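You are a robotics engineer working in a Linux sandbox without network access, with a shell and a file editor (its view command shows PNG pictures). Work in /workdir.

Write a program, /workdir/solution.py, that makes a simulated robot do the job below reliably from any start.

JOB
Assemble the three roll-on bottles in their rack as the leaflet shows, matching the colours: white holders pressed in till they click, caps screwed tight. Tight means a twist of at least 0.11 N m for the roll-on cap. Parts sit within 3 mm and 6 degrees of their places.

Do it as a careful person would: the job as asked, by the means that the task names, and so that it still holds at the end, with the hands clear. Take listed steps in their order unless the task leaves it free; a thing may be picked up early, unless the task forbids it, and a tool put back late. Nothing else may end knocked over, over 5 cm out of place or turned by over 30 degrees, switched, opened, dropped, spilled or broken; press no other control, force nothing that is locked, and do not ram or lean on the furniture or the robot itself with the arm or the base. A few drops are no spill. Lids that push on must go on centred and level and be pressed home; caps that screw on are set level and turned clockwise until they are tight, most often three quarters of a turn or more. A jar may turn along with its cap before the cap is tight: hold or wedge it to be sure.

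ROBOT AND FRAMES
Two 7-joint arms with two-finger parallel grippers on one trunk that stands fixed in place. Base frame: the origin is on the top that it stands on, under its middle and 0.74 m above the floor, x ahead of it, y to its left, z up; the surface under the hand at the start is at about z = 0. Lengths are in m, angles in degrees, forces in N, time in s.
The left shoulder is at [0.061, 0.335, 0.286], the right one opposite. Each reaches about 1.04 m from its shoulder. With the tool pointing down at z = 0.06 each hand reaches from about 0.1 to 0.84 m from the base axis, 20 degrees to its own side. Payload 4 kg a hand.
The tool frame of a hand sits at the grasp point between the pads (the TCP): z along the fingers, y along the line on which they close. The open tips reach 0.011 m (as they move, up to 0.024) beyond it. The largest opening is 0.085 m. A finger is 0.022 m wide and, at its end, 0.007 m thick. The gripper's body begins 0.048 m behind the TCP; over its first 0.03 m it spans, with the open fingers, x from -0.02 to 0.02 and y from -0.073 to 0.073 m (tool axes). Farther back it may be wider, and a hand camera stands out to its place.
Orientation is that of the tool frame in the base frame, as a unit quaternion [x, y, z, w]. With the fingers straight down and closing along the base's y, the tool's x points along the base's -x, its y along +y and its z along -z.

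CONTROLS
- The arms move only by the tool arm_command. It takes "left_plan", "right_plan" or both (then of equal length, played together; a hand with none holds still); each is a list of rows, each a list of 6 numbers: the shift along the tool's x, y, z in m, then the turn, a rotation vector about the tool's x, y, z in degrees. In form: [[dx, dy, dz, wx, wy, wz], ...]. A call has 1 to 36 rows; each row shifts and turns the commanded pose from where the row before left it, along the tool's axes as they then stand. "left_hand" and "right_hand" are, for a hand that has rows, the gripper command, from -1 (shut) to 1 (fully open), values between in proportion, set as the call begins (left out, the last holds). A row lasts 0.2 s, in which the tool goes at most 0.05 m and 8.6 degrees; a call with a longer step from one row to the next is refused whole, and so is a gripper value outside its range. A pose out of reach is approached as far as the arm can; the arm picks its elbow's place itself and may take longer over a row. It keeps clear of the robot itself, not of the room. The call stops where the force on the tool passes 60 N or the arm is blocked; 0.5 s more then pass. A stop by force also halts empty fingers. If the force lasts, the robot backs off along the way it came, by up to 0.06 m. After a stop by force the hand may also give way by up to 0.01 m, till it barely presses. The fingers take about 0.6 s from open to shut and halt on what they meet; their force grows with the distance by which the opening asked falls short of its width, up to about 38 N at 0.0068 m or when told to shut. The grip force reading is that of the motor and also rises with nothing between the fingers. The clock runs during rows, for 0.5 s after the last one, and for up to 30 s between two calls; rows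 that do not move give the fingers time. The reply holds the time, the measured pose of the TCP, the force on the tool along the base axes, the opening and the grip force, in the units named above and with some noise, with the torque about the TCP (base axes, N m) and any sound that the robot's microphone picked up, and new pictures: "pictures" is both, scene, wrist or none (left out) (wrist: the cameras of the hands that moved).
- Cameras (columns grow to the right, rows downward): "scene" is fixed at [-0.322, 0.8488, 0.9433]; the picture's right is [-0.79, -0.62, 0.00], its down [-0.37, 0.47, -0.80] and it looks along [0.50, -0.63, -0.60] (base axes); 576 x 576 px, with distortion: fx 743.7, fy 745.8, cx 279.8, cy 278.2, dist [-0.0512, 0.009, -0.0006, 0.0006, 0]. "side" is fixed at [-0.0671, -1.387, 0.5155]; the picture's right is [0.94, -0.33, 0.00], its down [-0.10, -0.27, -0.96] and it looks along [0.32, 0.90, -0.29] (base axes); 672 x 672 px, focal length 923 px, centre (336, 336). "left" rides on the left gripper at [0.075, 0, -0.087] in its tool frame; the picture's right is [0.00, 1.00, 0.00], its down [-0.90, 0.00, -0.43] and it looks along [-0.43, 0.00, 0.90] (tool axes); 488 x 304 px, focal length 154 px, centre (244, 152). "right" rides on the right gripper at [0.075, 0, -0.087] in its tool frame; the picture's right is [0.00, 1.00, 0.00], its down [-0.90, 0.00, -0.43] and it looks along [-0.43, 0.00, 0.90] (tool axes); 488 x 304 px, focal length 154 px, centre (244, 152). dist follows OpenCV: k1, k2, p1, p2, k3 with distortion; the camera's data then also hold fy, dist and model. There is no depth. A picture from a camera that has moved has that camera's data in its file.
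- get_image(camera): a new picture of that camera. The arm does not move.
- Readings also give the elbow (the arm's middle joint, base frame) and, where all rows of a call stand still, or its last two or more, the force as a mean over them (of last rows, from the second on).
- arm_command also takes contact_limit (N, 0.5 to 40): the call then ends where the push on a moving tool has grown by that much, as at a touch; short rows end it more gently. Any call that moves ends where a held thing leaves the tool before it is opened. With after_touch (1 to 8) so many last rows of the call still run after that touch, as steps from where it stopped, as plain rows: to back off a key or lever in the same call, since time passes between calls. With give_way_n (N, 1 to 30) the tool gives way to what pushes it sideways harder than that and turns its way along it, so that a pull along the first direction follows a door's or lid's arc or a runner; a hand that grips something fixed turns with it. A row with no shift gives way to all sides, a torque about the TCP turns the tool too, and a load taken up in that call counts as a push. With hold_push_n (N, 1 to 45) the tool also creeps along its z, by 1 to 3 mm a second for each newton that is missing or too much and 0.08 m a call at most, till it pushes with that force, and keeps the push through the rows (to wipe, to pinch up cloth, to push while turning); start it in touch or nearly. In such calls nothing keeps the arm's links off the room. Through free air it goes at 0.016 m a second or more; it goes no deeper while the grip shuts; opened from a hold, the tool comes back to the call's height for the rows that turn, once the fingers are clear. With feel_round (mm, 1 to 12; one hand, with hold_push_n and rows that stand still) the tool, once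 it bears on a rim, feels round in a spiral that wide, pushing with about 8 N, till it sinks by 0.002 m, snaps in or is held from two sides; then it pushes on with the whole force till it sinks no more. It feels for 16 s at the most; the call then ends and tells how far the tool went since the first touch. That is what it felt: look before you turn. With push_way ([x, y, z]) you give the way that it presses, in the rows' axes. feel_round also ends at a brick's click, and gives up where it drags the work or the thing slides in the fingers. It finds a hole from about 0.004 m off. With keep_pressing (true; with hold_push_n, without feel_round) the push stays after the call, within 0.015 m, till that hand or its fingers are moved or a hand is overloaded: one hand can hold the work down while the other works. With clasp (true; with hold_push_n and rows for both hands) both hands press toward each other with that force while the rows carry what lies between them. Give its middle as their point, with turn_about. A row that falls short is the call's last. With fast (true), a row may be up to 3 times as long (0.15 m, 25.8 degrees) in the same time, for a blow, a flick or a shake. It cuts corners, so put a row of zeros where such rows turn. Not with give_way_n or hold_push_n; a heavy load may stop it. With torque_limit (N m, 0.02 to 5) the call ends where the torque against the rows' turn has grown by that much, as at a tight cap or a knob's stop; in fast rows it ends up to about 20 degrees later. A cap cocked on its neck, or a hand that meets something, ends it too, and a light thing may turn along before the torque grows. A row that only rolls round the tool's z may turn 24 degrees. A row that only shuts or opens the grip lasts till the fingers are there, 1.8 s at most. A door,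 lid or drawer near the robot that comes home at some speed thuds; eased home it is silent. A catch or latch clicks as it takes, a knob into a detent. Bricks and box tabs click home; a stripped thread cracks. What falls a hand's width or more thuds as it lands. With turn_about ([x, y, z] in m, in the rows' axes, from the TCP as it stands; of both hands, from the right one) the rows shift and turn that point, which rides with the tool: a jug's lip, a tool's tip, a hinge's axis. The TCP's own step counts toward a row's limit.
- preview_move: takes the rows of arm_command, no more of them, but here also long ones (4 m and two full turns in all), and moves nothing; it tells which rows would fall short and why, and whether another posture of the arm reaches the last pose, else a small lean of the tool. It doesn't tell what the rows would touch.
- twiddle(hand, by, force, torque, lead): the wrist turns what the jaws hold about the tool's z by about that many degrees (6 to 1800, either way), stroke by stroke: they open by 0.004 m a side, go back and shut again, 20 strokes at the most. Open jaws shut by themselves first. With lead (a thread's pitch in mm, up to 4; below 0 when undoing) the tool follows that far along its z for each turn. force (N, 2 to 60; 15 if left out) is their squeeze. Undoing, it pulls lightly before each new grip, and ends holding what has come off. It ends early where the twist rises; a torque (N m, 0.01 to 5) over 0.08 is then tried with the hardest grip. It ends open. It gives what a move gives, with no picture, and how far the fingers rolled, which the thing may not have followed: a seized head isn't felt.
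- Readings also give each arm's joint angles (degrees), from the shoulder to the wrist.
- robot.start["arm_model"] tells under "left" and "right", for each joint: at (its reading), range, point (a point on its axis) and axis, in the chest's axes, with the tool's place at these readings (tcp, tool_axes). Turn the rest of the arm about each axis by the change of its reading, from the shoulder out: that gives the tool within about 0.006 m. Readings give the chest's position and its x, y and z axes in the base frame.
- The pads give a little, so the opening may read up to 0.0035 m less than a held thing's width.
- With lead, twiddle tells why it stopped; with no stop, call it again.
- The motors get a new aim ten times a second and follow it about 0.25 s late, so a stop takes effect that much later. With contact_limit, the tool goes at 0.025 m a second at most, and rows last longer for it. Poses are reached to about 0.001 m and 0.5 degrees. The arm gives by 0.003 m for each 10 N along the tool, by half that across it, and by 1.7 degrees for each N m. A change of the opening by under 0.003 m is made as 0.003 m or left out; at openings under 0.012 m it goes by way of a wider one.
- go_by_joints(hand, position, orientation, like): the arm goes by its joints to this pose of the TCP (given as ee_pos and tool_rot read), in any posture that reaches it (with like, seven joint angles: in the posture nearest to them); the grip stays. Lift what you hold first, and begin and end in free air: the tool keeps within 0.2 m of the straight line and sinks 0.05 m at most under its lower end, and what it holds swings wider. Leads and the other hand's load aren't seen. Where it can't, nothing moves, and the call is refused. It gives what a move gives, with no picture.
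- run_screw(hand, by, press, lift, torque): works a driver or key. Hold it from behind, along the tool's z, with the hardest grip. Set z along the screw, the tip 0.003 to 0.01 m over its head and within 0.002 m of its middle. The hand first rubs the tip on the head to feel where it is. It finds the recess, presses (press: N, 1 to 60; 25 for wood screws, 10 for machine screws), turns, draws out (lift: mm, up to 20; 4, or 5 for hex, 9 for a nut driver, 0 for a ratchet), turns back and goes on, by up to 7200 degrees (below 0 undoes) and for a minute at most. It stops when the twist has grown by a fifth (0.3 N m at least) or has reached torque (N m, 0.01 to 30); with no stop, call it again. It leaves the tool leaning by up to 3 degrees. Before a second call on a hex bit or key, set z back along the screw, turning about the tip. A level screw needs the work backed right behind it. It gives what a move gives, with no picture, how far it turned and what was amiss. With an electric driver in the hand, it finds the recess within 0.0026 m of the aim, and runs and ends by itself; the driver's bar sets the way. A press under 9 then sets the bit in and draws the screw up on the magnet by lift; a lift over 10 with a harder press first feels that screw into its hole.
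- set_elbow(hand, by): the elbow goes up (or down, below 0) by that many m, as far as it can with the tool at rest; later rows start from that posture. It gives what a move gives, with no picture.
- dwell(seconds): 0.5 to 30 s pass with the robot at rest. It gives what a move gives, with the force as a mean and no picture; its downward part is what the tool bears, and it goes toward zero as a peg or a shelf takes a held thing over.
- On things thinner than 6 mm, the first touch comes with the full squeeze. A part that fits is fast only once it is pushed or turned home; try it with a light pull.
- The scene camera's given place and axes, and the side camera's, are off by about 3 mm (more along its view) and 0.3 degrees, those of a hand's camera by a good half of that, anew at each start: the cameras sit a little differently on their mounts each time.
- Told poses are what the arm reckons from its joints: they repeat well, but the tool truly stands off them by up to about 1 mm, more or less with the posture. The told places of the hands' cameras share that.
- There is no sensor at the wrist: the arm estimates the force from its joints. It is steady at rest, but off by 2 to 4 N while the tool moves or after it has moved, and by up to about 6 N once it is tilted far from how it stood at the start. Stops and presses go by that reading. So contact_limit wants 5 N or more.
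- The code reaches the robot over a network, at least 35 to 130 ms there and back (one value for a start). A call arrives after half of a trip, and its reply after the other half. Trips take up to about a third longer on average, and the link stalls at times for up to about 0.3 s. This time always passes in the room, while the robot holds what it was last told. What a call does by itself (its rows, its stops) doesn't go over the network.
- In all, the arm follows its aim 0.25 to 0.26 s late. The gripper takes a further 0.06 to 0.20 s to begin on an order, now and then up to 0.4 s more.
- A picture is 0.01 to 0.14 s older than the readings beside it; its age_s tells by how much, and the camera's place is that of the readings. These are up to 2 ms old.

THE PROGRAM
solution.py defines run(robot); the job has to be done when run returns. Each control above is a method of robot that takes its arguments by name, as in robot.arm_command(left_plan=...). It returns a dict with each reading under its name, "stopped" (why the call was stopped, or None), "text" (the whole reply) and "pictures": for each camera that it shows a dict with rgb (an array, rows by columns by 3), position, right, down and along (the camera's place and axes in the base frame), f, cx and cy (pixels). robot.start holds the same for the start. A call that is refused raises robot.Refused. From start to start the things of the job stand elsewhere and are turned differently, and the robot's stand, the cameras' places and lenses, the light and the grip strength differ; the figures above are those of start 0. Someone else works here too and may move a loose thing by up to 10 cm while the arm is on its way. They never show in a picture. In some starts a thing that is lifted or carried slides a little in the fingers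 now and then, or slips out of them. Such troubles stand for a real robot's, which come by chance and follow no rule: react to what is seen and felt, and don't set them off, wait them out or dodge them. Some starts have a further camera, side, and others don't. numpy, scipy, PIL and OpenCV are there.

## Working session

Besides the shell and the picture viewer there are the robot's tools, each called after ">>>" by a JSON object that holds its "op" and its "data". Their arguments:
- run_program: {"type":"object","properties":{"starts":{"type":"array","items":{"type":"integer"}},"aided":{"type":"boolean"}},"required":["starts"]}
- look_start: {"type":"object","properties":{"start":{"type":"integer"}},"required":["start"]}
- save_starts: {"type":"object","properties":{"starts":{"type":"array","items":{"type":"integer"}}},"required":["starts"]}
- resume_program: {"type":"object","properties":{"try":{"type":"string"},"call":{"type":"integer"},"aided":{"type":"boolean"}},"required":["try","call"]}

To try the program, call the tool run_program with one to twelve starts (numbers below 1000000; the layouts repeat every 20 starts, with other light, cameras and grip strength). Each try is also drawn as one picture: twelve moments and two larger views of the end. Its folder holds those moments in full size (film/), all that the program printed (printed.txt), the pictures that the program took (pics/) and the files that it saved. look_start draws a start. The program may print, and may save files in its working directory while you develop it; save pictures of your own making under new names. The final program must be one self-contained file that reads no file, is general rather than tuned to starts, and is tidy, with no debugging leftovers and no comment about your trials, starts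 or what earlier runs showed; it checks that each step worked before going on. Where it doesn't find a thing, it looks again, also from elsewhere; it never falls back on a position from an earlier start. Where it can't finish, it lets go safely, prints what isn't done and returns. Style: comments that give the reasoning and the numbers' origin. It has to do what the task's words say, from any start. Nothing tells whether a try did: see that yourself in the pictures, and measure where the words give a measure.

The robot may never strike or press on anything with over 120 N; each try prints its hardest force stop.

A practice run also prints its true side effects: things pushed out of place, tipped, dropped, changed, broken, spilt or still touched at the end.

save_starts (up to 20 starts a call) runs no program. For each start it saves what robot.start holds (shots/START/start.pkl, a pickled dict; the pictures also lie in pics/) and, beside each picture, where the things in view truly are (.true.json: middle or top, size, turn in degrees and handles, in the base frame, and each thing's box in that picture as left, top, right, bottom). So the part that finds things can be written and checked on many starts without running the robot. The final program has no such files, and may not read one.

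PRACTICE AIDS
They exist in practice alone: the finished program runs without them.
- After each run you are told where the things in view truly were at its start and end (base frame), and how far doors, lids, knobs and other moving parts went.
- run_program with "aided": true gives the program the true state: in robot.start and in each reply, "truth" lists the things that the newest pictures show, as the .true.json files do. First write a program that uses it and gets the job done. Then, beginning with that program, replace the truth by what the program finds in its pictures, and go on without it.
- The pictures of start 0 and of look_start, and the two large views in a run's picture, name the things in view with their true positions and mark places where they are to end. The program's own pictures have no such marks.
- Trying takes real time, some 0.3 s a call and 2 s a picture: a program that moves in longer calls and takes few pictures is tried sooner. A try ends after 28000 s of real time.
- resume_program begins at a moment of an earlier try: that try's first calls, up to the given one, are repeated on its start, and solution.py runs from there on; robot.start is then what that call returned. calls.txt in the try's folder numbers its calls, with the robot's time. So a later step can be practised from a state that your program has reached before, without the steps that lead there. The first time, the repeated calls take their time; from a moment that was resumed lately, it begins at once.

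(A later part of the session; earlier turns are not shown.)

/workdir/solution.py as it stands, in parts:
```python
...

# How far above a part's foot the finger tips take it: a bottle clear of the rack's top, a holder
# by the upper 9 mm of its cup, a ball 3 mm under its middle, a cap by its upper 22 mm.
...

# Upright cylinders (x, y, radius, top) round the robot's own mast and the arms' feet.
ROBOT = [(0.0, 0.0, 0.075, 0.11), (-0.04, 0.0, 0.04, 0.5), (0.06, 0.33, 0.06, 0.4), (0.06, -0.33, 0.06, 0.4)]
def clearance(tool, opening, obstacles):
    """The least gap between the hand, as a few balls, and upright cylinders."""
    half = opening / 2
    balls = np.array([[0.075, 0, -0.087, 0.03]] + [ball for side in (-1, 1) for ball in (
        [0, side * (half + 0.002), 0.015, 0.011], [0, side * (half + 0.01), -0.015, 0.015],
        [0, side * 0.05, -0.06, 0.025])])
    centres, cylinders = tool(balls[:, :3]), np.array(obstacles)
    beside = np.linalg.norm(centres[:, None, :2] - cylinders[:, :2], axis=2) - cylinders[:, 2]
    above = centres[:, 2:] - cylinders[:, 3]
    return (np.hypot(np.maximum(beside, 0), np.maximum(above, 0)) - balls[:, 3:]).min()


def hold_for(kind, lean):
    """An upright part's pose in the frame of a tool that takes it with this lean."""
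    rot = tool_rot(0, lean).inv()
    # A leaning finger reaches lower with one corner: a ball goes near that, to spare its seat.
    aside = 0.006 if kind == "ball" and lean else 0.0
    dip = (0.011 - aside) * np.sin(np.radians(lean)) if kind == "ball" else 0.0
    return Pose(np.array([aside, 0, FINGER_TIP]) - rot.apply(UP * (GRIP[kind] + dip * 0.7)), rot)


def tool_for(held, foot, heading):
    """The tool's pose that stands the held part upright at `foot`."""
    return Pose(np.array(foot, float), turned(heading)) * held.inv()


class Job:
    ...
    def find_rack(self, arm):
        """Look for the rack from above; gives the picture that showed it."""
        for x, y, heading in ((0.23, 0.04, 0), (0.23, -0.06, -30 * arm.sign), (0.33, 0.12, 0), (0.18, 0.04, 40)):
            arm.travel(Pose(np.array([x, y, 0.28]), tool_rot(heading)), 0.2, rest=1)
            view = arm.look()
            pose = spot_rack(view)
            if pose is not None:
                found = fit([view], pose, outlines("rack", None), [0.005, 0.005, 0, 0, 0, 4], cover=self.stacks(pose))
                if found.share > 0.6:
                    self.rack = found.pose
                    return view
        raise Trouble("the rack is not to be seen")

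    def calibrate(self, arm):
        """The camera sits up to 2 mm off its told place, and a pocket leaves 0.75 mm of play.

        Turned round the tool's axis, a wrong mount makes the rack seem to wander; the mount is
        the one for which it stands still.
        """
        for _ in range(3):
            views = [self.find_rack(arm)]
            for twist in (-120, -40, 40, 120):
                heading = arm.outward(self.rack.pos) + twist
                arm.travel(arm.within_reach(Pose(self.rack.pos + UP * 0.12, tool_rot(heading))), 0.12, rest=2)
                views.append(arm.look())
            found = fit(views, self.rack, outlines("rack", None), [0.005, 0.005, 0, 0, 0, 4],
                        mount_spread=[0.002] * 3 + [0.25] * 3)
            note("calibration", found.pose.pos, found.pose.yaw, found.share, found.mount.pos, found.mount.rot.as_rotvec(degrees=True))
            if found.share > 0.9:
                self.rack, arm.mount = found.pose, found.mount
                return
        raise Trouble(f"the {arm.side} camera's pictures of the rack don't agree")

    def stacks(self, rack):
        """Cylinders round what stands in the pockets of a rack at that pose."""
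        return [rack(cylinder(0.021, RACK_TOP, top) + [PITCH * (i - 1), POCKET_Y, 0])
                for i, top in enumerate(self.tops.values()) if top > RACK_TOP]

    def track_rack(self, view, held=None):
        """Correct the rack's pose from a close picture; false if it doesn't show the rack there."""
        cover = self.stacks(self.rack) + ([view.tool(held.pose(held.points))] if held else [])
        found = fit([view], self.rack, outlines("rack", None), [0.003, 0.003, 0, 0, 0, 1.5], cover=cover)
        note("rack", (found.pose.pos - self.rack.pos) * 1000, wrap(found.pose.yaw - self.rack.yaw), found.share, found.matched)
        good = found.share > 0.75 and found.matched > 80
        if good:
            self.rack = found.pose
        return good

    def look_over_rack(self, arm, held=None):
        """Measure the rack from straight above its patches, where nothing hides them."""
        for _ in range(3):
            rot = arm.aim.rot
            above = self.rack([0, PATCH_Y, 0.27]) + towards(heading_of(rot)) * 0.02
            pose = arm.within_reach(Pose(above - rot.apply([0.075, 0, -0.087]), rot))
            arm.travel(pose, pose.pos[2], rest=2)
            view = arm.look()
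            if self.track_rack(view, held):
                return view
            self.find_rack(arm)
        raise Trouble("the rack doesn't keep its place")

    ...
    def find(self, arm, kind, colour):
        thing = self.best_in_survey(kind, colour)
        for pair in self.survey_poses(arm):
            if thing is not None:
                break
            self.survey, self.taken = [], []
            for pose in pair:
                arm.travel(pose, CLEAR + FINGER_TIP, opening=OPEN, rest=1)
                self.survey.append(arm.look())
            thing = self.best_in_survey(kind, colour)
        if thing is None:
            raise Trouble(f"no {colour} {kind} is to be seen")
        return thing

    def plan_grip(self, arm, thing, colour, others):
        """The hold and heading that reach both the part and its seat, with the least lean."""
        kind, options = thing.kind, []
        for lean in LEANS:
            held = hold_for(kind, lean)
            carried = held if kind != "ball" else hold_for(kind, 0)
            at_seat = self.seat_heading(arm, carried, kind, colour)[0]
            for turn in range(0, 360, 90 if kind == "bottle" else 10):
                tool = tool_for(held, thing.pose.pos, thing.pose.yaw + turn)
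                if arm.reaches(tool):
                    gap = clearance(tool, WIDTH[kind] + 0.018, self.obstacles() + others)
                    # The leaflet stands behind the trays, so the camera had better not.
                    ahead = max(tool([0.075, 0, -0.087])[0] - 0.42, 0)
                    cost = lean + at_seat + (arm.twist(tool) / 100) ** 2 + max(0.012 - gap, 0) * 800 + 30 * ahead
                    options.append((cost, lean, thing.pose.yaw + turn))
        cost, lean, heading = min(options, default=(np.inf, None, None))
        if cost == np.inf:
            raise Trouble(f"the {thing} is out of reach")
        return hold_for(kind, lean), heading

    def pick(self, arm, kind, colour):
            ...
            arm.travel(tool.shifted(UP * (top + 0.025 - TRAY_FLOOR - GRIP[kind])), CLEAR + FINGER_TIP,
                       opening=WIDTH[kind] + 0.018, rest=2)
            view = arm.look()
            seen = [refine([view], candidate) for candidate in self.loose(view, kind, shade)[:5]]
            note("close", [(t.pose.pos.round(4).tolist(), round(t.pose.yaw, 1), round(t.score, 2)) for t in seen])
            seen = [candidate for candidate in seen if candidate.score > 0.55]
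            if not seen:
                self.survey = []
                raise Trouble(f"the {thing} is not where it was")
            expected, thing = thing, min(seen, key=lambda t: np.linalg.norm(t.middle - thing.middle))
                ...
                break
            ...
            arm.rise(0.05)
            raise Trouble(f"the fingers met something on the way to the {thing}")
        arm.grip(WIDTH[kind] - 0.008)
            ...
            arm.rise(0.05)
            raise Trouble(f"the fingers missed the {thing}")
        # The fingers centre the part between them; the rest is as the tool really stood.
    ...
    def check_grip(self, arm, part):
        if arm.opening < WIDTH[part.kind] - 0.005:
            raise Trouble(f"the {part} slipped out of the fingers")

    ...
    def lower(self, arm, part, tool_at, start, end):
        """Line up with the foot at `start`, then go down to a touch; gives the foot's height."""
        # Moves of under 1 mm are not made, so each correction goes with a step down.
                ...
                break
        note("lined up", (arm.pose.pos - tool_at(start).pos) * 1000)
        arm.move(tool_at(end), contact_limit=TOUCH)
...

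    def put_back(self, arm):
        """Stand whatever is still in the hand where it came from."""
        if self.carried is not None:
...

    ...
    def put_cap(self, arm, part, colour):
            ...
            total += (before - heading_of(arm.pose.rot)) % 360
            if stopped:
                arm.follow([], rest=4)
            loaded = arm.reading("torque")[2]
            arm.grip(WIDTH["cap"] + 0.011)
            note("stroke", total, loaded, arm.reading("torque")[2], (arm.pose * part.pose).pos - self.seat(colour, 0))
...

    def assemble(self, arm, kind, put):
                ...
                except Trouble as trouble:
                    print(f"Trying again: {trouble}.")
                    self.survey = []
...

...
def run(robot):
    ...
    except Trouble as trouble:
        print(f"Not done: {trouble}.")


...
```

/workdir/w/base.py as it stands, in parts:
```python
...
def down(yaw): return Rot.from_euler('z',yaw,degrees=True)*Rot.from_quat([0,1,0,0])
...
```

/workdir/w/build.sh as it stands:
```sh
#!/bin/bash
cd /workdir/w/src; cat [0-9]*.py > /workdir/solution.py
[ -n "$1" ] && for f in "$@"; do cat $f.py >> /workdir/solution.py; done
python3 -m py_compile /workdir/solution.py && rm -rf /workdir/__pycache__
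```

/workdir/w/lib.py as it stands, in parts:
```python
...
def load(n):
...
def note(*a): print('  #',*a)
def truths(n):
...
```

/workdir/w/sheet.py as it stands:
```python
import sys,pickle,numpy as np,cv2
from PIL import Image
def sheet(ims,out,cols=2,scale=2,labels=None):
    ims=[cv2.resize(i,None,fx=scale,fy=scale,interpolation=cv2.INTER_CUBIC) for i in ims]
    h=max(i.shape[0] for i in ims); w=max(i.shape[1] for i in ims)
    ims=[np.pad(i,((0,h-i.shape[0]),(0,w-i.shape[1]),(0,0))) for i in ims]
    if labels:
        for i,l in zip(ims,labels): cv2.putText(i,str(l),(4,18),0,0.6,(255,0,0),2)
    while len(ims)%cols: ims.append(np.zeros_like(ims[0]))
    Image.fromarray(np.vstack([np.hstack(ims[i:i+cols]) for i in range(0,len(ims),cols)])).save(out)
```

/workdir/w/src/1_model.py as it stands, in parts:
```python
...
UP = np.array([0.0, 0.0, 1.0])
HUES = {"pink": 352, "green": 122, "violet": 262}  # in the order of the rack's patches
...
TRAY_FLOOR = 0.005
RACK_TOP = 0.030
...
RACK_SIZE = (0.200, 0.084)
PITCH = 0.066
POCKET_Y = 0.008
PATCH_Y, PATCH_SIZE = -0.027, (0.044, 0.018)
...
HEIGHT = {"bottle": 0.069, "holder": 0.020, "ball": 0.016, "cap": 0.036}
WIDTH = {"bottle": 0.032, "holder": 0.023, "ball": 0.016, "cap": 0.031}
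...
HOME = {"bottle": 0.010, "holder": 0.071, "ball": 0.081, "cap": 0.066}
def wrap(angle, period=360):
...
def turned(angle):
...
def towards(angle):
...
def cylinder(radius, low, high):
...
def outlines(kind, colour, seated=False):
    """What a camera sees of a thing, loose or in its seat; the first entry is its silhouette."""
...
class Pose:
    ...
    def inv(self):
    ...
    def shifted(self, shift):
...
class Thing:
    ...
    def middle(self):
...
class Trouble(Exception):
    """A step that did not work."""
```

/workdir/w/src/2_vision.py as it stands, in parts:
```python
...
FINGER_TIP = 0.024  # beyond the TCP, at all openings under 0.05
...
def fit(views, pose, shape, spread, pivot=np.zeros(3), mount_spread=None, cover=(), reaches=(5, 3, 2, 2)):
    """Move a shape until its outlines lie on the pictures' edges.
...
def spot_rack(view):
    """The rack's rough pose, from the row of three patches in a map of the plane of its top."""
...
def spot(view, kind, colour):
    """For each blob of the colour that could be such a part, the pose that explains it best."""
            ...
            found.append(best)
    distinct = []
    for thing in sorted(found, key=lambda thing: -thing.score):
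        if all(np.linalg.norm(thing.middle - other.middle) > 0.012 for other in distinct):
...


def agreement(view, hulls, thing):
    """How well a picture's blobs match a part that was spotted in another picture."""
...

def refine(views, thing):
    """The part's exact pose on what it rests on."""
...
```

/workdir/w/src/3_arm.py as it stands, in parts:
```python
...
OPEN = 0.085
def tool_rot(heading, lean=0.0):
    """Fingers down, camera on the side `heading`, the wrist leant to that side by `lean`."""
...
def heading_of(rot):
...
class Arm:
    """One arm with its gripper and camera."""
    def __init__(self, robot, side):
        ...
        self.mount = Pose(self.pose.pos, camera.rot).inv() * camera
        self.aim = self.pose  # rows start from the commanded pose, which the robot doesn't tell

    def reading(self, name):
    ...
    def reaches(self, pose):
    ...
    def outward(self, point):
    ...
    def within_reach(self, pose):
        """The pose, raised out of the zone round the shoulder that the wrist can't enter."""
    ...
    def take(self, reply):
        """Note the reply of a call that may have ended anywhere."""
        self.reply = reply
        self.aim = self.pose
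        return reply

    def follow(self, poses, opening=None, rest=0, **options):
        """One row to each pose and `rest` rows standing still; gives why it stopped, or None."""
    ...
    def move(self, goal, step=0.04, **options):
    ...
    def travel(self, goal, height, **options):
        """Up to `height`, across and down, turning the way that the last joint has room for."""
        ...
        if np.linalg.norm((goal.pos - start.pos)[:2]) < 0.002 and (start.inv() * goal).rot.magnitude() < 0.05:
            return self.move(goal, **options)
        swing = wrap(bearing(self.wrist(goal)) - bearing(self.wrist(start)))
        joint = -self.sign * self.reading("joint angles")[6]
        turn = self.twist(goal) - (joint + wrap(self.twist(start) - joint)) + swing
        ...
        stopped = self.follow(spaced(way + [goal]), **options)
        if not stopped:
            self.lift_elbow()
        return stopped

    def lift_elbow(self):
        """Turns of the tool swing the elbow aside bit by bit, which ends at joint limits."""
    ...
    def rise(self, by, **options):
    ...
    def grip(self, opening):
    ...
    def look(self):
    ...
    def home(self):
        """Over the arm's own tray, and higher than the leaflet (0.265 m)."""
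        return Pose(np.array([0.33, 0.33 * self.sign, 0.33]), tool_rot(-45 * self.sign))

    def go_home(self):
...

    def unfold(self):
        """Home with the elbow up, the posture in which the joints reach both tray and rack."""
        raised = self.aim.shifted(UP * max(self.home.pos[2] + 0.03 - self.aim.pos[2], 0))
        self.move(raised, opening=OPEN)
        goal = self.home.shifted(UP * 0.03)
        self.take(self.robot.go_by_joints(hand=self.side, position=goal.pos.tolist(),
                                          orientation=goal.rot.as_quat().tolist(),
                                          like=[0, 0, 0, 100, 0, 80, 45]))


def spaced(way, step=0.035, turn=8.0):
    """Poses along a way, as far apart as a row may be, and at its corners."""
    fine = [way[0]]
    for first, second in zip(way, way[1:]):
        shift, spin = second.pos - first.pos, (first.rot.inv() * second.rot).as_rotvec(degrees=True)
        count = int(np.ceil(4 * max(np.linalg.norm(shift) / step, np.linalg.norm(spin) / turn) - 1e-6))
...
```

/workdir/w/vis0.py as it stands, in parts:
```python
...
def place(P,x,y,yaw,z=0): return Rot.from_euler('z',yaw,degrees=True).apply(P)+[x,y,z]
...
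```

```bash
cd /workdir/w; cp -r src src_v1; python3 - <<'E'
p='src/2_vision.py'; s=open(p).read()
s=s[:s.index('def agreement(')]+'''def refine(views, thing, rise=0.0):
    """The part's exact pose; its height is fitted too if it may be off by `rise`."""
    spread = [0.005, 0.005, rise, 0, 0, 10 if thing.kind == "bottle" else 0]
    found = fit(views, thing.pose, outlines(thing.kind, thing.colour), spread)
    return replace(thing, pose=found.pose, score=found.share)


def identify(views, sorts, rise=0.0):
    """The parts of these sorts (kind, colour) that all the pictures bear out, the best first.

    Real parts show 0.7 and more of their outline, drawings and labels under 0.5.
    """
    spotted = distinct([thing for view in views for sort in sorts for thing in spot(view, *sort)], same_kind=True)
    found = distinct([refine(views, thing, rise) for thing in spotted])
    return [thing for thing in found if thing.score > 0.55]


'''
old=s[s.index('    distinct = []\n'):s.index('def refine(')]
s=s.replace(old,'''    return found


def distinct(things, same_kind=False):
    """Of several things at one place, the one with the best score."""
    kept = []
    for thing in sorted(things, key=lambda thing: -thing.score):
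        rivals = [other for other in kept if other.kind == thing.kind or not same_kind]
        if all(np.linalg.norm(thing.middle - other.middle) > 0.014 for other in rivals):
            kept.append(thing)
    return kept


''')
open(p,'w').write(s)

p='src/3_arm.py'; s=open(p).read()
s=s.replace('''        self.aim = self.pose  # rows start''','''        self.heard = ""
        self.aim = self.pose  # rows start''')
s=s.replace('''        self.reply = reply
        self.aim = self.pose
''','''        self.reply = reply
        self.heard += str(reply.get("heard", ""))
        self.aim = self.pose
''')
s=s.replace('''            return self.move(goal, **options)
        swing''','''            self.move(goal, **options)
            return
        swing''')
s=s.replace('''        if not stopped:
            self.lift_elbow()
        return stopped
''','''        if stopped:
            raise Trouble(f"the {self.side} arm stopped on its way ({stopped})")
        self.lift_elbow()
''')
s=s.replace('''        """Over the arm's own tray, and higher than the leaflet (0.265 m)."""
        return Pose(np.array([0.33, 0.33 * self.sign, 0.33]), tool_rot(-45 * self.sign))
''','''        """Out of the other arm's way, and higher than the leaflet (0.265 m)."""
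        return Pose(np.array([0.3, 0.43 * self.sign, 0.36]), tool_rot(-20 * self.sign))
''')
s=s[:s.index('    def unfold(')]+'''    def unfold(self):
        """Home with the elbow up, the posture in which the joints reach both tray and rack."""
        self.rise(max(self.home.pos[2] - self.aim.pos[2], 0), opening=OPEN)
        self.take(self.robot.go_by_joints(hand=self.side, position=self.home.pos.tolist(),
                                          orientation=self.home.rot.as_quat().tolist(),
                                          like=[0, 0, 0, 100, 0, 80, 45]))

    def unwind(self):
        """The first and third joints can wind up against each other with the hand in one place."""
        first, _, third = self.reading("joint angles")[:3]
        if first * third < 0 and min(abs(first), abs(third)) > 55:
            self.unfold()


'''+s[s.index('def spaced('):]
open(p,'w').write(s)
E
cat > src/4_job.py <<'E'
# ---------------------------------------------------------------------------------- the job

# How far above a part's foot the finger tips take it: a bottle clear of the rack's top, a holder
# by the upper 9 mm of its cup, a ball 3 mm under its middle, a cap by its upper 22 mm.
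GRIP = {"bottle": 0.035, "holder": 0.011, "ball": 0.0052, "cap": 0.014}
CLEAR = 0.118  # a capped bottle in the rack is 0.102 high
TOUCH = 7  # N; the force reading is off by up to 4 N in motion
LEANS = (0, 5, 8, 11, 14, 17, 20)
TIGHT = 0.16  # N m: the 0.11 asked for, and a margin for the reading
LEAD = 2.5  # mm that a cap sinks in a turn
TRIES = 6

# Upright cylinders (x, y, radius, top) round the robot's own mast and the arms' feet.
ROBOT = [(0.0, 0.0, 0.075, 0.11), (-0.04, 0.0, 0.04, 0.5), (0.06, 0.33, 0.06, 0.4), (0.06, -0.33, 0.06, 0.4)]


def clearance(tool, opening, obstacles):
    """The least gap between the hand, as a few balls, and upright cylinders."""
    half = opening / 2
    balls = np.array([[0.075, 0, -0.087, 0.03]] + [ball for side in (-1, 1) for ball in (
        [0, side * (half + 0.002), 0.015, 0.011], [0, side * (half + 0.01), -0.015, 0.015],
        [0, side * 0.05, -0.06, 0.025])])
    centres, cylinders = tool(balls[:, :3]), np.array(obstacles)
    beside = np.linalg.norm(centres[:, None, :2] - cylinders[:, :2], axis=2) - cylinders[:, 2]
    above = centres[:, 2:] - cylinders[:, 3]
    return (np.hypot(np.maximum(beside, 0), np.maximum(above, 0)) - balls[:, 3:]).min()


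def cylinder_round(thing):
    points = thing.pose(thing.points)
    return (*thing.middle[:2], np.linalg.norm((points - thing.middle)[:, :2], axis=1).max(), points[:, 2].max())


def hold_for(kind, lean):
    """An upright part's pose in the frame of a tool that takes it with this lean."""
    rot = tool_rot(0, lean).inv()
    # A leaning finger reaches lower with one corner: a ball goes near that, to spare its seat.
    aside = 0.006 if kind == "ball" and lean else 0.0
    dip = (0.011 - aside) * np.sin(np.radians(lean)) if kind == "ball" else 0.0
    return Pose(np.array([aside, 0, FINGER_TIP]) - rot.apply(UP * (GRIP[kind] + dip * 0.7)), rot)


def tool_for(held, foot, heading):
    """The tool's pose that stands the held part upright at `foot`."""
    return Pose(np.array(foot, float), turned(heading)) * held.inv()


def shade(kind, colour):
    """The colour of the part that belongs to the bottle of this colour."""
    return "white" if kind == "holder" else colour


def lie_in_hand(view, part):
    """How far towards the camera's side the held part's two ends are; None if it isn't seen.

    One camera can't tell a slide along the fingers from one across them: both show in this.
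    """
    pivot = part.pose.inv()([0, 0, FINGER_TIP - 0.005])
    spread = [0.004, 0.0005, 0, 0, 0 if part.kind == "ball" else 6, 0]
    found = fit([view], view.tool * part.pose, outlines(part.kind, part.colour), spread, pivot, reaches=(6, 3, 2, 2))
    ends = (view.tool.inv() * found.pose)([[0, 0, 0], [0, 0, HEIGHT[part.kind]]])
    note("in hand", (ends - part.pose([[0, 0, 0], [0, 0, HEIGHT[part.kind]]]))[:, 0] * 1000, round(found.share, 2))
    return ends[:, 0] if found.share > 0.4 else None


@dataclass
class Load:
    """A part in the fingers."""
    part: Thing  # with its pose in the tool's frame
    origin: Pose  # of the tool, where it took the part
    lie: np.ndarray = None  # see lie_in_hand


class Job:
    def __init__(self, robot):
        self.robot = robot
        self.left, self.right = Arm(robot, "left"), Arm(robot, "right")
        self.rack = None
        self.tops = dict.fromkeys(HUES, RACK_TOP)  # how high each pocket is built up
        self.load = None
        self.to_do = [(kind, colour) for kind in HEIGHT for colour in HUES]

    # -- the rack

    def seat(self, colour, z):
        """The point at height z on the axis of that colour's pocket."""
        return self.rack([PITCH * (list(HUES).index(colour) - 1), POCKET_Y, z])

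    def find_rack(self, arm):
        """Look for the rack from above; gives the picture that showed it."""
        for x, y, heading in ((0.23, 0.04, 0), (0.23, -0.06, -30 * arm.sign), (0.33, 0.12, 0), (0.18, 0.04, 40)):
            arm.travel(Pose(np.array([x, y, 0.28]), tool_rot(heading)), 0.2, rest=1)
            view = arm.look()
            pose = spot_rack(view)
            if pose is not None:
                found = fit([view], pose, outlines("rack", None), [0.005, 0.005, 0, 0, 0, 4], cover=self.stacks(pose))
                if found.share > 0.6:
                    self.rack = found.pose
                    return view
        raise Trouble("the rack is not to be seen")

    def calibrate(self, arm):
        """The camera sits up to 2 mm off its told place, and a pocket leaves 0.75 mm of play.

        Turned round the tool's axis, a wrong mount makes the rack seem to wander; the mount is
        the one for which it stands still.
        """
        for _ in range(3):
            views = [self.find_rack(arm)]
            for twist in (-120, -40, 40, 120):
                heading = arm.outward(self.rack.pos) + twist
                arm.travel(arm.within_reach(Pose(self.rack.pos + UP * 0.12, tool_rot(heading))), 0.12, rest=2)
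                views.append(arm.look())
            found = fit(views, self.rack, outlines("rack", None), [0.005, 0.005, 0, 0, 0, 4],
                        mount_spread=[0.002] * 3 + [0.25] * 3)
            note("calibration", found.pose.pos, found.pose.yaw, found.share, found.mount.pos, found.mount.rot.as_rotvec(degrees=True))
            if found.share > 0.9:
                self.rack, arm.mount = found.pose, found.mount
                return
        raise Trouble(f"the {arm.side} camera's pictures of the rack don't agree")

    def stacks(self, rack, but=None):
        """Cylinders round what stands in the pockets of a rack at that pose."""
        return [rack(cylinder(0.021, RACK_TOP, top) + [PITCH * (i - 1), POCKET_Y, 0])
                for i, (colour, top) in enumerate(self.tops.items()) if top > RACK_TOP and colour != but]

    def track_rack(self, view):
        """Correct the rack's pose from a close picture; false if it doesn't show the rack there."""
        cover = self.stacks(self.rack)
        if self.load:
            cover.append((view.tool * self.load.part.pose)(self.load.part.points))
        found = fit([view], self.rack, outlines("rack", None), [0.003, 0.003, 0, 0, 0, 1.5], cover=cover)
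        note("rack", (found.pose.pos - self.rack.pos) * 1000, round(wrap(found.pose.yaw - self.rack.yaw), 2), round(found.share, 2), found.matched)
        good = found.share > 0.75 and found.matched > 80
        if good:
            self.rack = found.pose
        return good

    def look_over_rack(self, arm):
        """Measure the rack from straight above its patches, where nothing hides them."""
        for _ in range(3):
            rot = arm.aim.rot
            above = self.rack([0, PATCH_Y, 0.27]) + towards(heading_of(rot)) * 0.02
            pose = arm.within_reach(Pose(above - rot.apply([0.075, 0, -0.087]), rot))
            arm.travel(pose, pose.pos[2], rest=2)
            view = arm.look()
            if self.track_rack(view):
                return view
            self.find_rack(arm)
        raise Trouble("the rack doesn't keep its place")

    def obstacles(self, but=None):
        return ROBOT + [(*self.seat(colour, 0)[:2], 0.02, top) for colour, top in self.tops.items() if colour != but]

    def seat_heading(self, arm, held, kind, colour):
        """What the best way to turn the hand over a seat costs, and its turn from the rack."""
        options = []
        # A bottle fits its pocket four ways.  The patches show best with the camera on their side.
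        for turn in range(-180, 180, 90 if kind == "bottle" else 15):
            tool = tool_for(held, self.seat(colour, HOME[kind]), self.rack.yaw - 90 + turn)
            if arm.reaches(tool):
                gap = clearance(tool, WIDTH[kind] + 0.012, self.obstacles(but=colour))
                cost = (turn / 90) ** 2 + (arm.twist(tool) / 140) ** 4 + max(0.012 - gap, 0) * 800
                options.append((cost, turn - 90))
        return min(options, default=(np.inf, None))

    def hover(self, arm, held, kind, colour):
        """Go over a seat and measure the rack from there.

        Gives the picture, and the tool's pose as a function of the height of the part's foot.
        """
        measured = False
        for _ in range(4):
            turn = self.seat_heading(arm, held, kind, colour)[1]
            if turn is None:
                raise Trouble(f"the {colour} pocket is out of reach")

            def tool_at(z):
                return tool_for(held, self.seat(colour, z), self.rack.yaw + turn)

            arm.travel(tool_at(CLEAR), tool_at(CLEAR).pos[2], rest=2)
            view = arm.look()
            if self.load:
                self.check_load(arm, view)
            if self.track_rack(view) or measured:
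                return view, tool_at
            before = self.rack
            self.look_over_rack(arm)
            measured = np.linalg.norm(self.rack.pos - before.pos) < 0.003
        raise Trouble("the rack doesn't keep its place")

    # -- taking parts

    def find(self, arm, kind, colour):
        """Look from two places at a time, first over the arm's own tray; gives the part and the others."""
        sorts = {(k, shade(k, c)) for k, c in self.to_do}
        for x, y in ((0.35, 0.36), (0.27, 0.08), (0.42, 0.15), (0.27, 0.5)):
            views = []
            for aside in (-0.08, 0.08):
                arm.travel(Pose(np.array([x, (y + aside) * arm.sign, 0.27]), tool_rot(0)), CLEAR + FINGER_TIP,
                           opening=OPEN, rest=1)
                views.append(arm.look())
            things = [thing for thing in identify(views, sorts, rise=0.008) if not self.on_rack(thing)]
            note("survey", [(str(t), t.pose.pos.round(4).tolist(), round(t.score, 2)) for t in things])
            for thing in things:
                if (thing.kind, thing.colour) == (kind, colour):
                    # Two pictures give its height to 1 mm; what it stands on tells the rest.
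                    level = TRAY_FLOOR if thing.pose.pos[2] > 0.002 else 0.0
                    return (replace(thing, pose=thing.pose.shifted(UP * (level - thing.pose.pos[2]))),
                            [other for other in things if other is not thing])
        raise Trouble(f"no {colour} {kind} is to be seen")

    def on_rack(self, thing):
        return (abs(self.rack.inv()(thing.middle)[:2]) < np.array(RACK_SIZE) / 2).all()

    def plan_grip(self, arm, thing, colour, others):
        """The hold and heading that reach both the part and its seat, with the least lean."""
        kind, options = thing.kind, []
        obstacles = self.obstacles() + [cylinder_round(other) for other in others]
        for lean in LEANS:
            held = hold_for(kind, lean)
            at_seat = self.seat_heading(arm, hold_for(kind, 0) if kind == "ball" else held, kind, colour)[0]
            for turn in range(0, 360, 90 if kind == "bottle" else 10):
                tool = tool_for(held, thing.pose.pos, thing.pose.yaw + turn)
                if arm.reaches(tool):
                    gap = clearance(tool, WIDTH[kind] + 0.018, obstacles)
                    # The leaflet stands behind the trays, so the camera had better not.
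                    ahead = max(tool([0.075, 0, -0.087])[0] - 0.42, 0)
                    cost = lean + at_seat + (arm.twist(tool) / 100) ** 2 + max(0.012 - gap, 0) * 800 + 30 * ahead
                    options.append((cost, lean, thing.pose.yaw + turn))
        cost, lean, heading = min(options, default=(np.inf, None, None))
        if cost == np.inf:
            raise Trouble(f"the {thing} is out of reach")
        return hold_for(kind, lean), heading

    def pick(self, arm, kind, colour):
        """Take the part of that kind for that bottle."""
        thing, others = self.find(arm, kind, shade(kind, colour))
        held, heading = self.plan_grip(arm, thing, colour, others)
        over_top = UP * (HEIGHT[kind] - GRIP[kind])
        arm.travel(tool_for(held, thing.pose.pos + over_top + UP * 0.025, heading), CLEAR + FINGER_TIP,
                   opening=WIDTH[kind] + 0.018, rest=2)
        seen = refine([arm.look()], thing)
        note("close", seen.pose.pos, (seen.middle - thing.middle) * 1000, round(seen.pose.yaw - thing.pose.yaw, 1), round(seen.score, 2))
        if seen.score < 0.6:
            raise Trouble(f"the {thing} is not where it was")
        tool = tool_for(held, seen.pose.pos, heading + wrap(seen.pose.yaw - thing.pose.yaw))
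        arm.move(tool.shifted(over_top + UP * 0.006))
        if arm.move(tool, contact_limit=TOUCH) and arm.pose.pos[2] > tool.pos[2] + 0.002:
            raise Trouble(f"the fingers met something on the way to the {thing}")
        arm.grip(WIDTH[kind] - 0.008)
        # The fingers centre the part between them; the rest is as the tool really stands.
        held = Pose(arm.pose.inv()(seen.pose.pos) * [1, 0, 1], held.rot)
        if kind == "ball":  # it is upright however the hand is turned
            level = hold_for(kind, 0).rot
            held = Pose(held(UP * HEIGHT[kind] / 2) - level.apply(UP * HEIGHT[kind] / 2), level)
        part = replace(thing, pose=held)
        lie = lie_in_hand(arm.look(), part)
        if abs(arm.opening - WIDTH[kind]) > 0.004 or lie is None:
            arm.grip(WIDTH[kind] + 0.018)
            raise Trouble(f"the fingers missed the {thing}")
        self.load = Load(part, tool, lie)

    def check_load(self, arm, view=None):
        part = self.load.part
        if arm.opening < WIDTH[part.kind] - 0.005:
            raise Trouble(f"the {part} slipped out of the fingers")
        if view:
            lie = lie_in_hand(view, part)
            # Two pictures of a part that kept its place differ by up to 1.5 mm.
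            if lie is None or abs(lie - self.load.lie).max() > 0.0025:
                raise Trouble(f"the {part} slid in the fingers")

    def put_back(self, arm):
        """Stand whatever is still in the hand where it came from."""
        if self.load and arm.opening > WIDTH[self.load.part.kind] - 0.005:
            origin = self.load.origin
            arm.travel(origin.shifted(UP * 0.025), CLEAR + origin.pos[2])
            arm.move(origin.shifted(UP * -0.004), contact_limit=TOUCH)
            self.let_go(arm)
        self.load = None

    def let_go(self, arm):
        arm.grip(WIDTH[self.load.part.kind] + 0.012)
        self.load = None

    # -- putting parts in

    def lower(self, arm, tool_at, start, end):
        """Line up with the foot at `start`, then go down to a touch; gives the foot's height."""
        # Moves of under 1 mm are not made, so each correction goes with a step up or down.
        for above in (0.006, 0.003, 0, 0.003, 0):
            goal = tool_at(start + above)
            arm.move(goal, rest=1)
            if not above and np.linalg.norm((arm.pose.pos - goal.pos)[:2]) < 0.0007:
                break
        note("lined up", (arm.pose.pos - tool_at(start).pos) * 1000)
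        arm.move(tool_at(end), contact_limit=TOUCH)
        note("foot", arm.pose.pos[2] - tool_at(0).pos[2])
        return arm.pose.pos[2] - tool_at(0).pos[2]

    def press(self, arm, force, **options):
        """Push straight down; true if that made something click."""
        arm.follow([], rest=8, hold_push_n=force, push_way=arm.pose.rot.inv().apply(-UP).tolist(), **options)
        note("pressed", force, arm.pose.pos[2], arm.heard)
        return "snap" in arm.heard

    def put_bottle(self, arm, tool_at):
        foot = self.lower(arm, tool_at, RACK_TOP + 0.004, HOME["bottle"] - 0.004)
        if foot > HOME["bottle"] + 0.008:
            raise Trouble("the bottle caught on the pocket's rim")
        self.let_go(arm)

    def put_holder(self, arm, tool_at):
        """A holder clicks at 15 to 28 N; from 30 N on it may slide in the fingers."""
        arm.heard = ""
        self.lower(arm, tool_at, HOME["bottle"] + HEIGHT["bottle"] + 0.004, HOME["holder"] - 0.002)
        clicked = self.press(arm, 15) or self.press(arm, 22) or self.press(arm, 30) or self.press(arm, 36, feel_round=4)
        self.let_go(arm)
        if not clicked:
            raise Trouble("the holder didn't click")

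    def press_holder_home(self, arm, tool_at):
        """Press on a holder that stands in the neck, with shut fingers."""
        arm.grip(0)
        home = HOME["holder"] + HEIGHT["holder"] - GRIP["holder"]
        self.lower(arm, tool_at, home + 0.014, home - 0.002)
        if not any(self.press(arm, force) or arm.pose.pos[2] < tool_at(home + 0.002).pos[2] for force in (20, 32, 45)):
            raise Trouble("the holder doesn't go home")

    def put_ball(self, arm, tool_at):
        """The finger tips stop 1 mm over the holder's rim, and the ball drops the last 5 mm."""
        rim = HOME["holder"] + HEIGHT["holder"]
        self.lower(arm, tool_at, rim + 0.004, rim + 0.001 - (self.load.part.pose.pos[2] - FINGER_TIP))
        self.let_go(arm)

    def put_cap(self, arm, tool_at):
        """A cap meets the thread 4 mm over its home, or the neck's rim 12 mm over it."""
        if self.lower(arm, tool_at, 0.096, HOME["cap"] - 0.002) > HOME["cap"] + 0.016:
            raise Trouble("the cap caught on the holder")
        arm.turn(30, 7, hold_push_n=4)
        if arm.pose.pos[2] > tool_at(HOME["cap"] + 0.009).pos[2]:
            arm.follow([], rest=3, hold_push_n=8, feel_round=3)
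        self.load = None  # on the thread, it would lift the bottle with it
        self.screw(arm)

    def screw_cap_home(self, arm, tool_at):
        """Take hold of a cap that stands on its bottle."""
        arm.grip(WIDTH["cap"] + 0.014)
        arm.move(tool_at(HOME["cap"] + 0.005), contact_limit=TOUCH)
        arm.grip(0)
        arm.turn(30, 7, hold_push_n=4, torque_limit=0.3)
        self.screw(arm)

    def screw(self, arm):
        """A cap takes about one and a half turns.  The square pocket keeps the bottle from turning."""
        for _ in range(3):
            arm.take(self.robot.twiddle(hand=arm.side, by=720, torque=0.25, lead=LEAD))
            if self.twist_borne(arm) > TIGHT:
                return
        raise Trouble("the cap doesn't get tight")

    def twist_borne(self, arm):
        """Twist the cap in small steps, so as not to turn the rack, which gives at 0.5 N m.

        The torque reading shifts by 0.1 N m with each move but is steady at rest, so the twist is
        taken as its drop when the fingers open.
        """
        arm.grip(0)
        free = arm.reading("torque")[2]
        for _ in range(5):
            arm.turn(2.5, 5, rest=3)
            if arm.reading("torque")[2] > free + 0.25:
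                break
        loaded = arm.reading("torque")[2]
        arm.grip(WIDTH["cap"] + 0.012)
        note("twist", loaded - arm.reading("torque")[2])
        return loaded - arm.reading("torque")[2]

    def height_at_seat(self, view, kind, colour):
        """The height of a part's foot if the picture shows the part at its seat, or None.

        A part that is there shows 0.6 and more of its outline, an empty seat up to 0.3.
        """
        shape = outlines(kind, shade(kind, colour), seated=True)
        fits = [fit([view], Pose(self.seat(colour, HOME[kind] + proud), self.rack.rot), shape,
                    [0.0007, 0.0007, 0.002, 0, 0, 1.5 if kind == "bottle" else 0],
                    cover=self.stacks(self.rack, but=colour), reaches=(3, 2, 2)) for proud in (0, 0.006, 0.012)]
        best = max(fits, key=lambda found: found.share)
        note("at seat", kind, [(((f.pose.pos - self.seat(colour, HOME[kind])) * 1000).round(1).tolist(), round(f.share, 2)) for f in fits])
        return best.pose.pos[2] if best.share > 0.45 else None

    def inspect(self, arm, kind, colour):
        """Look at a seat with the empty hand; gives the part's height, and the hand's way down."""
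        view, tool_at = self.hover(arm, hold_for(kind, 0), kind, colour)
        return self.height_at_seat(view, kind, colour), tool_at

    def assemble(self, arm, kind, colour):
        """Put one part in, and see that it is home."""
        put = {"bottle": self.put_bottle, "holder": self.put_holder, "ball": self.put_ball, "cap": self.put_cap}[kind]
        finish = {"holder": self.press_holder_home, "cap": self.screw_cap_home}.get(kind)
        at_rack = False  # whether the part may have stayed at its seat
        for _ in range(TRIES):
            note("=====", kind, colour)
            try:
                height, tool_at = self.inspect(arm, kind, colour) if at_rack else (None, None)
                if height is None:
                    at_rack = False
                    arm.unwind()
                    self.pick(arm, kind, colour)
                    at_rack = True
                    tool_at = self.hover(arm, self.load.part.pose, kind, colour)[1]
                    put(arm, tool_at)
                elif finish:
                    finish(arm, tool_at)
                arm.rise(max(CLEAR + FINGER_TIP - arm.aim.pos[2], 0), rest=2)
                view = arm.look()
                self.track_rack(view)
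                height = self.height_at_seat(view, kind, colour)
                if height is None or height > HOME[kind] + 0.003:
                    raise Trouble(f"the picture doesn't show the {shade(kind, colour)} {kind} at home")
                self.tops[colour] = HOME[kind] + HEIGHT[kind]
                self.to_do.remove((kind, colour))
                return
            except (Trouble, self.robot.Refused) as trouble:
                print(f"Trying again: {trouble}.")
                arm.look()
                self.put_back(arm)
        raise Trouble(f"{TRIES} tries at the {colour} bottle's {kind} failed")

    def do(self):
        self.right.unfold()
        self.left.unfold()
        self.calibrate(self.right)
        self.right.go_home()
        self.calibrate(self.left)
        # Bottles and holders are on the left tray, balls and caps on the right one.
        for arm, kinds in ((self.left, ("bottle", "holder")), (self.right, ("ball", "cap"))):
            for kind in kinds:
                for colour in HUES:
                    self.assemble(arm, kind, colour)
            arm.go_home()


def run(robot):
    try:
        Job(robot).do()
    except Trouble as trouble:
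        print(f"Not done: {trouble}.")
E
cat > t7.py <<'E'
from lib import *
import time
for r,pairs in (((12,1),((11,12,13),(37,38,39))),((12,7),((11,12,13),(46,47,48)))):
    D=load(r); T=truths(r)
    for a,b,c in pairs:
        va,vb,vc=view(D,a),view(D,b),view(D,c)
        t0=time.time(); sorts={(k,shade(k,c)) for k in HEIGHT for c in HUES}
        th=identify([va,vb],sorts,.008); print(r,a,round(time.time()-t0,1))
        for t in th: print('  ',t,t.pose.pos,round(t.score,2))
E
python3 t7.py
```

```text
recal left [ 0.1406 -0.0389  0.    ] 69.15 1.0 [-0.0007 -0.0293 -0.1089]
recal right [ 0.1399 -0.0383  0.    ] 68.96 1.0 [ 0.002  -0.0295 -0.1118]
(12, 1) 11 1.8
   green ball [ 0.2374 -0.2332  0.0046] 1.0
   pink bottle [0.4229 0.4055 0.0049] 0.98
   green bottle [0.4153 0.3339 0.0037] 0.97
   violet bottle [0.4303 0.4768 0.0062] 0.93
   white holder [0.2951 0.3463 0.0053] 0.9
   white holder [0.303  0.4182 0.0056] 0.84
   white holder [0.3101 0.4908 0.0035] 0.83
   pink ball [ 0.3526 -0.2125  0.0055] 0.65
(12, 1) 37 2.5
   green cap [ 0.3602 -0.2958  0.004 ] 1.0
   green ball [ 0.2356 -0.2296  0.003 ] 1.0
   pink ball [ 0.2446 -0.3745  0.0065] 1.0
   pink cap [ 0.3568 -0.2242  0.0063] 1.0
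   violet ball [ 0.2393 -0.3021  0.0033] 1.0
   violet cap [ 0.3642 -0.3682  0.0057] 0.95
recal left [0.2118 0.196  0.    ] -149.04 1.0 [ 0.     -0.031  -0.1112]
recal right [0.2115 0.1963 0.    ] -148.97 1.0 [-0.0009 -0.0288 -0.1129]
(12, 7) 11 2.2
   green ball [ 0.2451 -0.1687  0.0044] 1.0
   violet ball [ 0.2446 -0.2417  0.0043] 1.0
   green bottle [0.4186 0.3827 0.0038] 0.94
   pink cap [ 0.3663 -0.163   0.007 ] 0.88
   violet bottle [0.4101 0.5264 0.0057] 0.87
   white holder [0.2939 0.4476 0.0068] 0.82
   pink bottle [0.4148 0.4551 0.0057] 0.82
   white holder [0.2975 0.3755 0.006 ] 0.8
   violet ball [0.1354 0.1815 0.0023] 0.68
   pink bottle [0.1055 0.7182 0.0111] 0.68
   white holder [0.2896 0.5198 0.0065] 0.68
   white holder [ 0.4814 -0.1213  0.0071] 0.57
(12, 7) 46 3.5
   green cap [ 0.3646 -0.236   0.0025] 1.0
   green ball [ 0.244  -0.1646  0.0029] 1.0
   violet ball [ 0.2449 -0.2379  0.0042] 1.0
   pink cap [ 0.3655 -0.1662  0.0071] 1.0
   violet cap [ 0.3651 -0.3091  0.0045] 1.0
   pink ball [ 0.2465 -0.3103  0.0061] 0.93
```

```bash
cd /workdir/w
cat > sumlog.sh <<'E'
#!/bin/bash
# brief log of a try
grep -E "^  # (=====|close|in hand|foot|pressed|twist|at seat|calib)|Trying|Not done|Traceback|Error|heard|rolled|^real|  @" /workdir/runs/$1/printed.txt | sed 's/np.float64//g' | cut -c1-${2:-170}
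E
chmod +x sumlog.sh; ./build.sh dev
```

```text
(no output)
```

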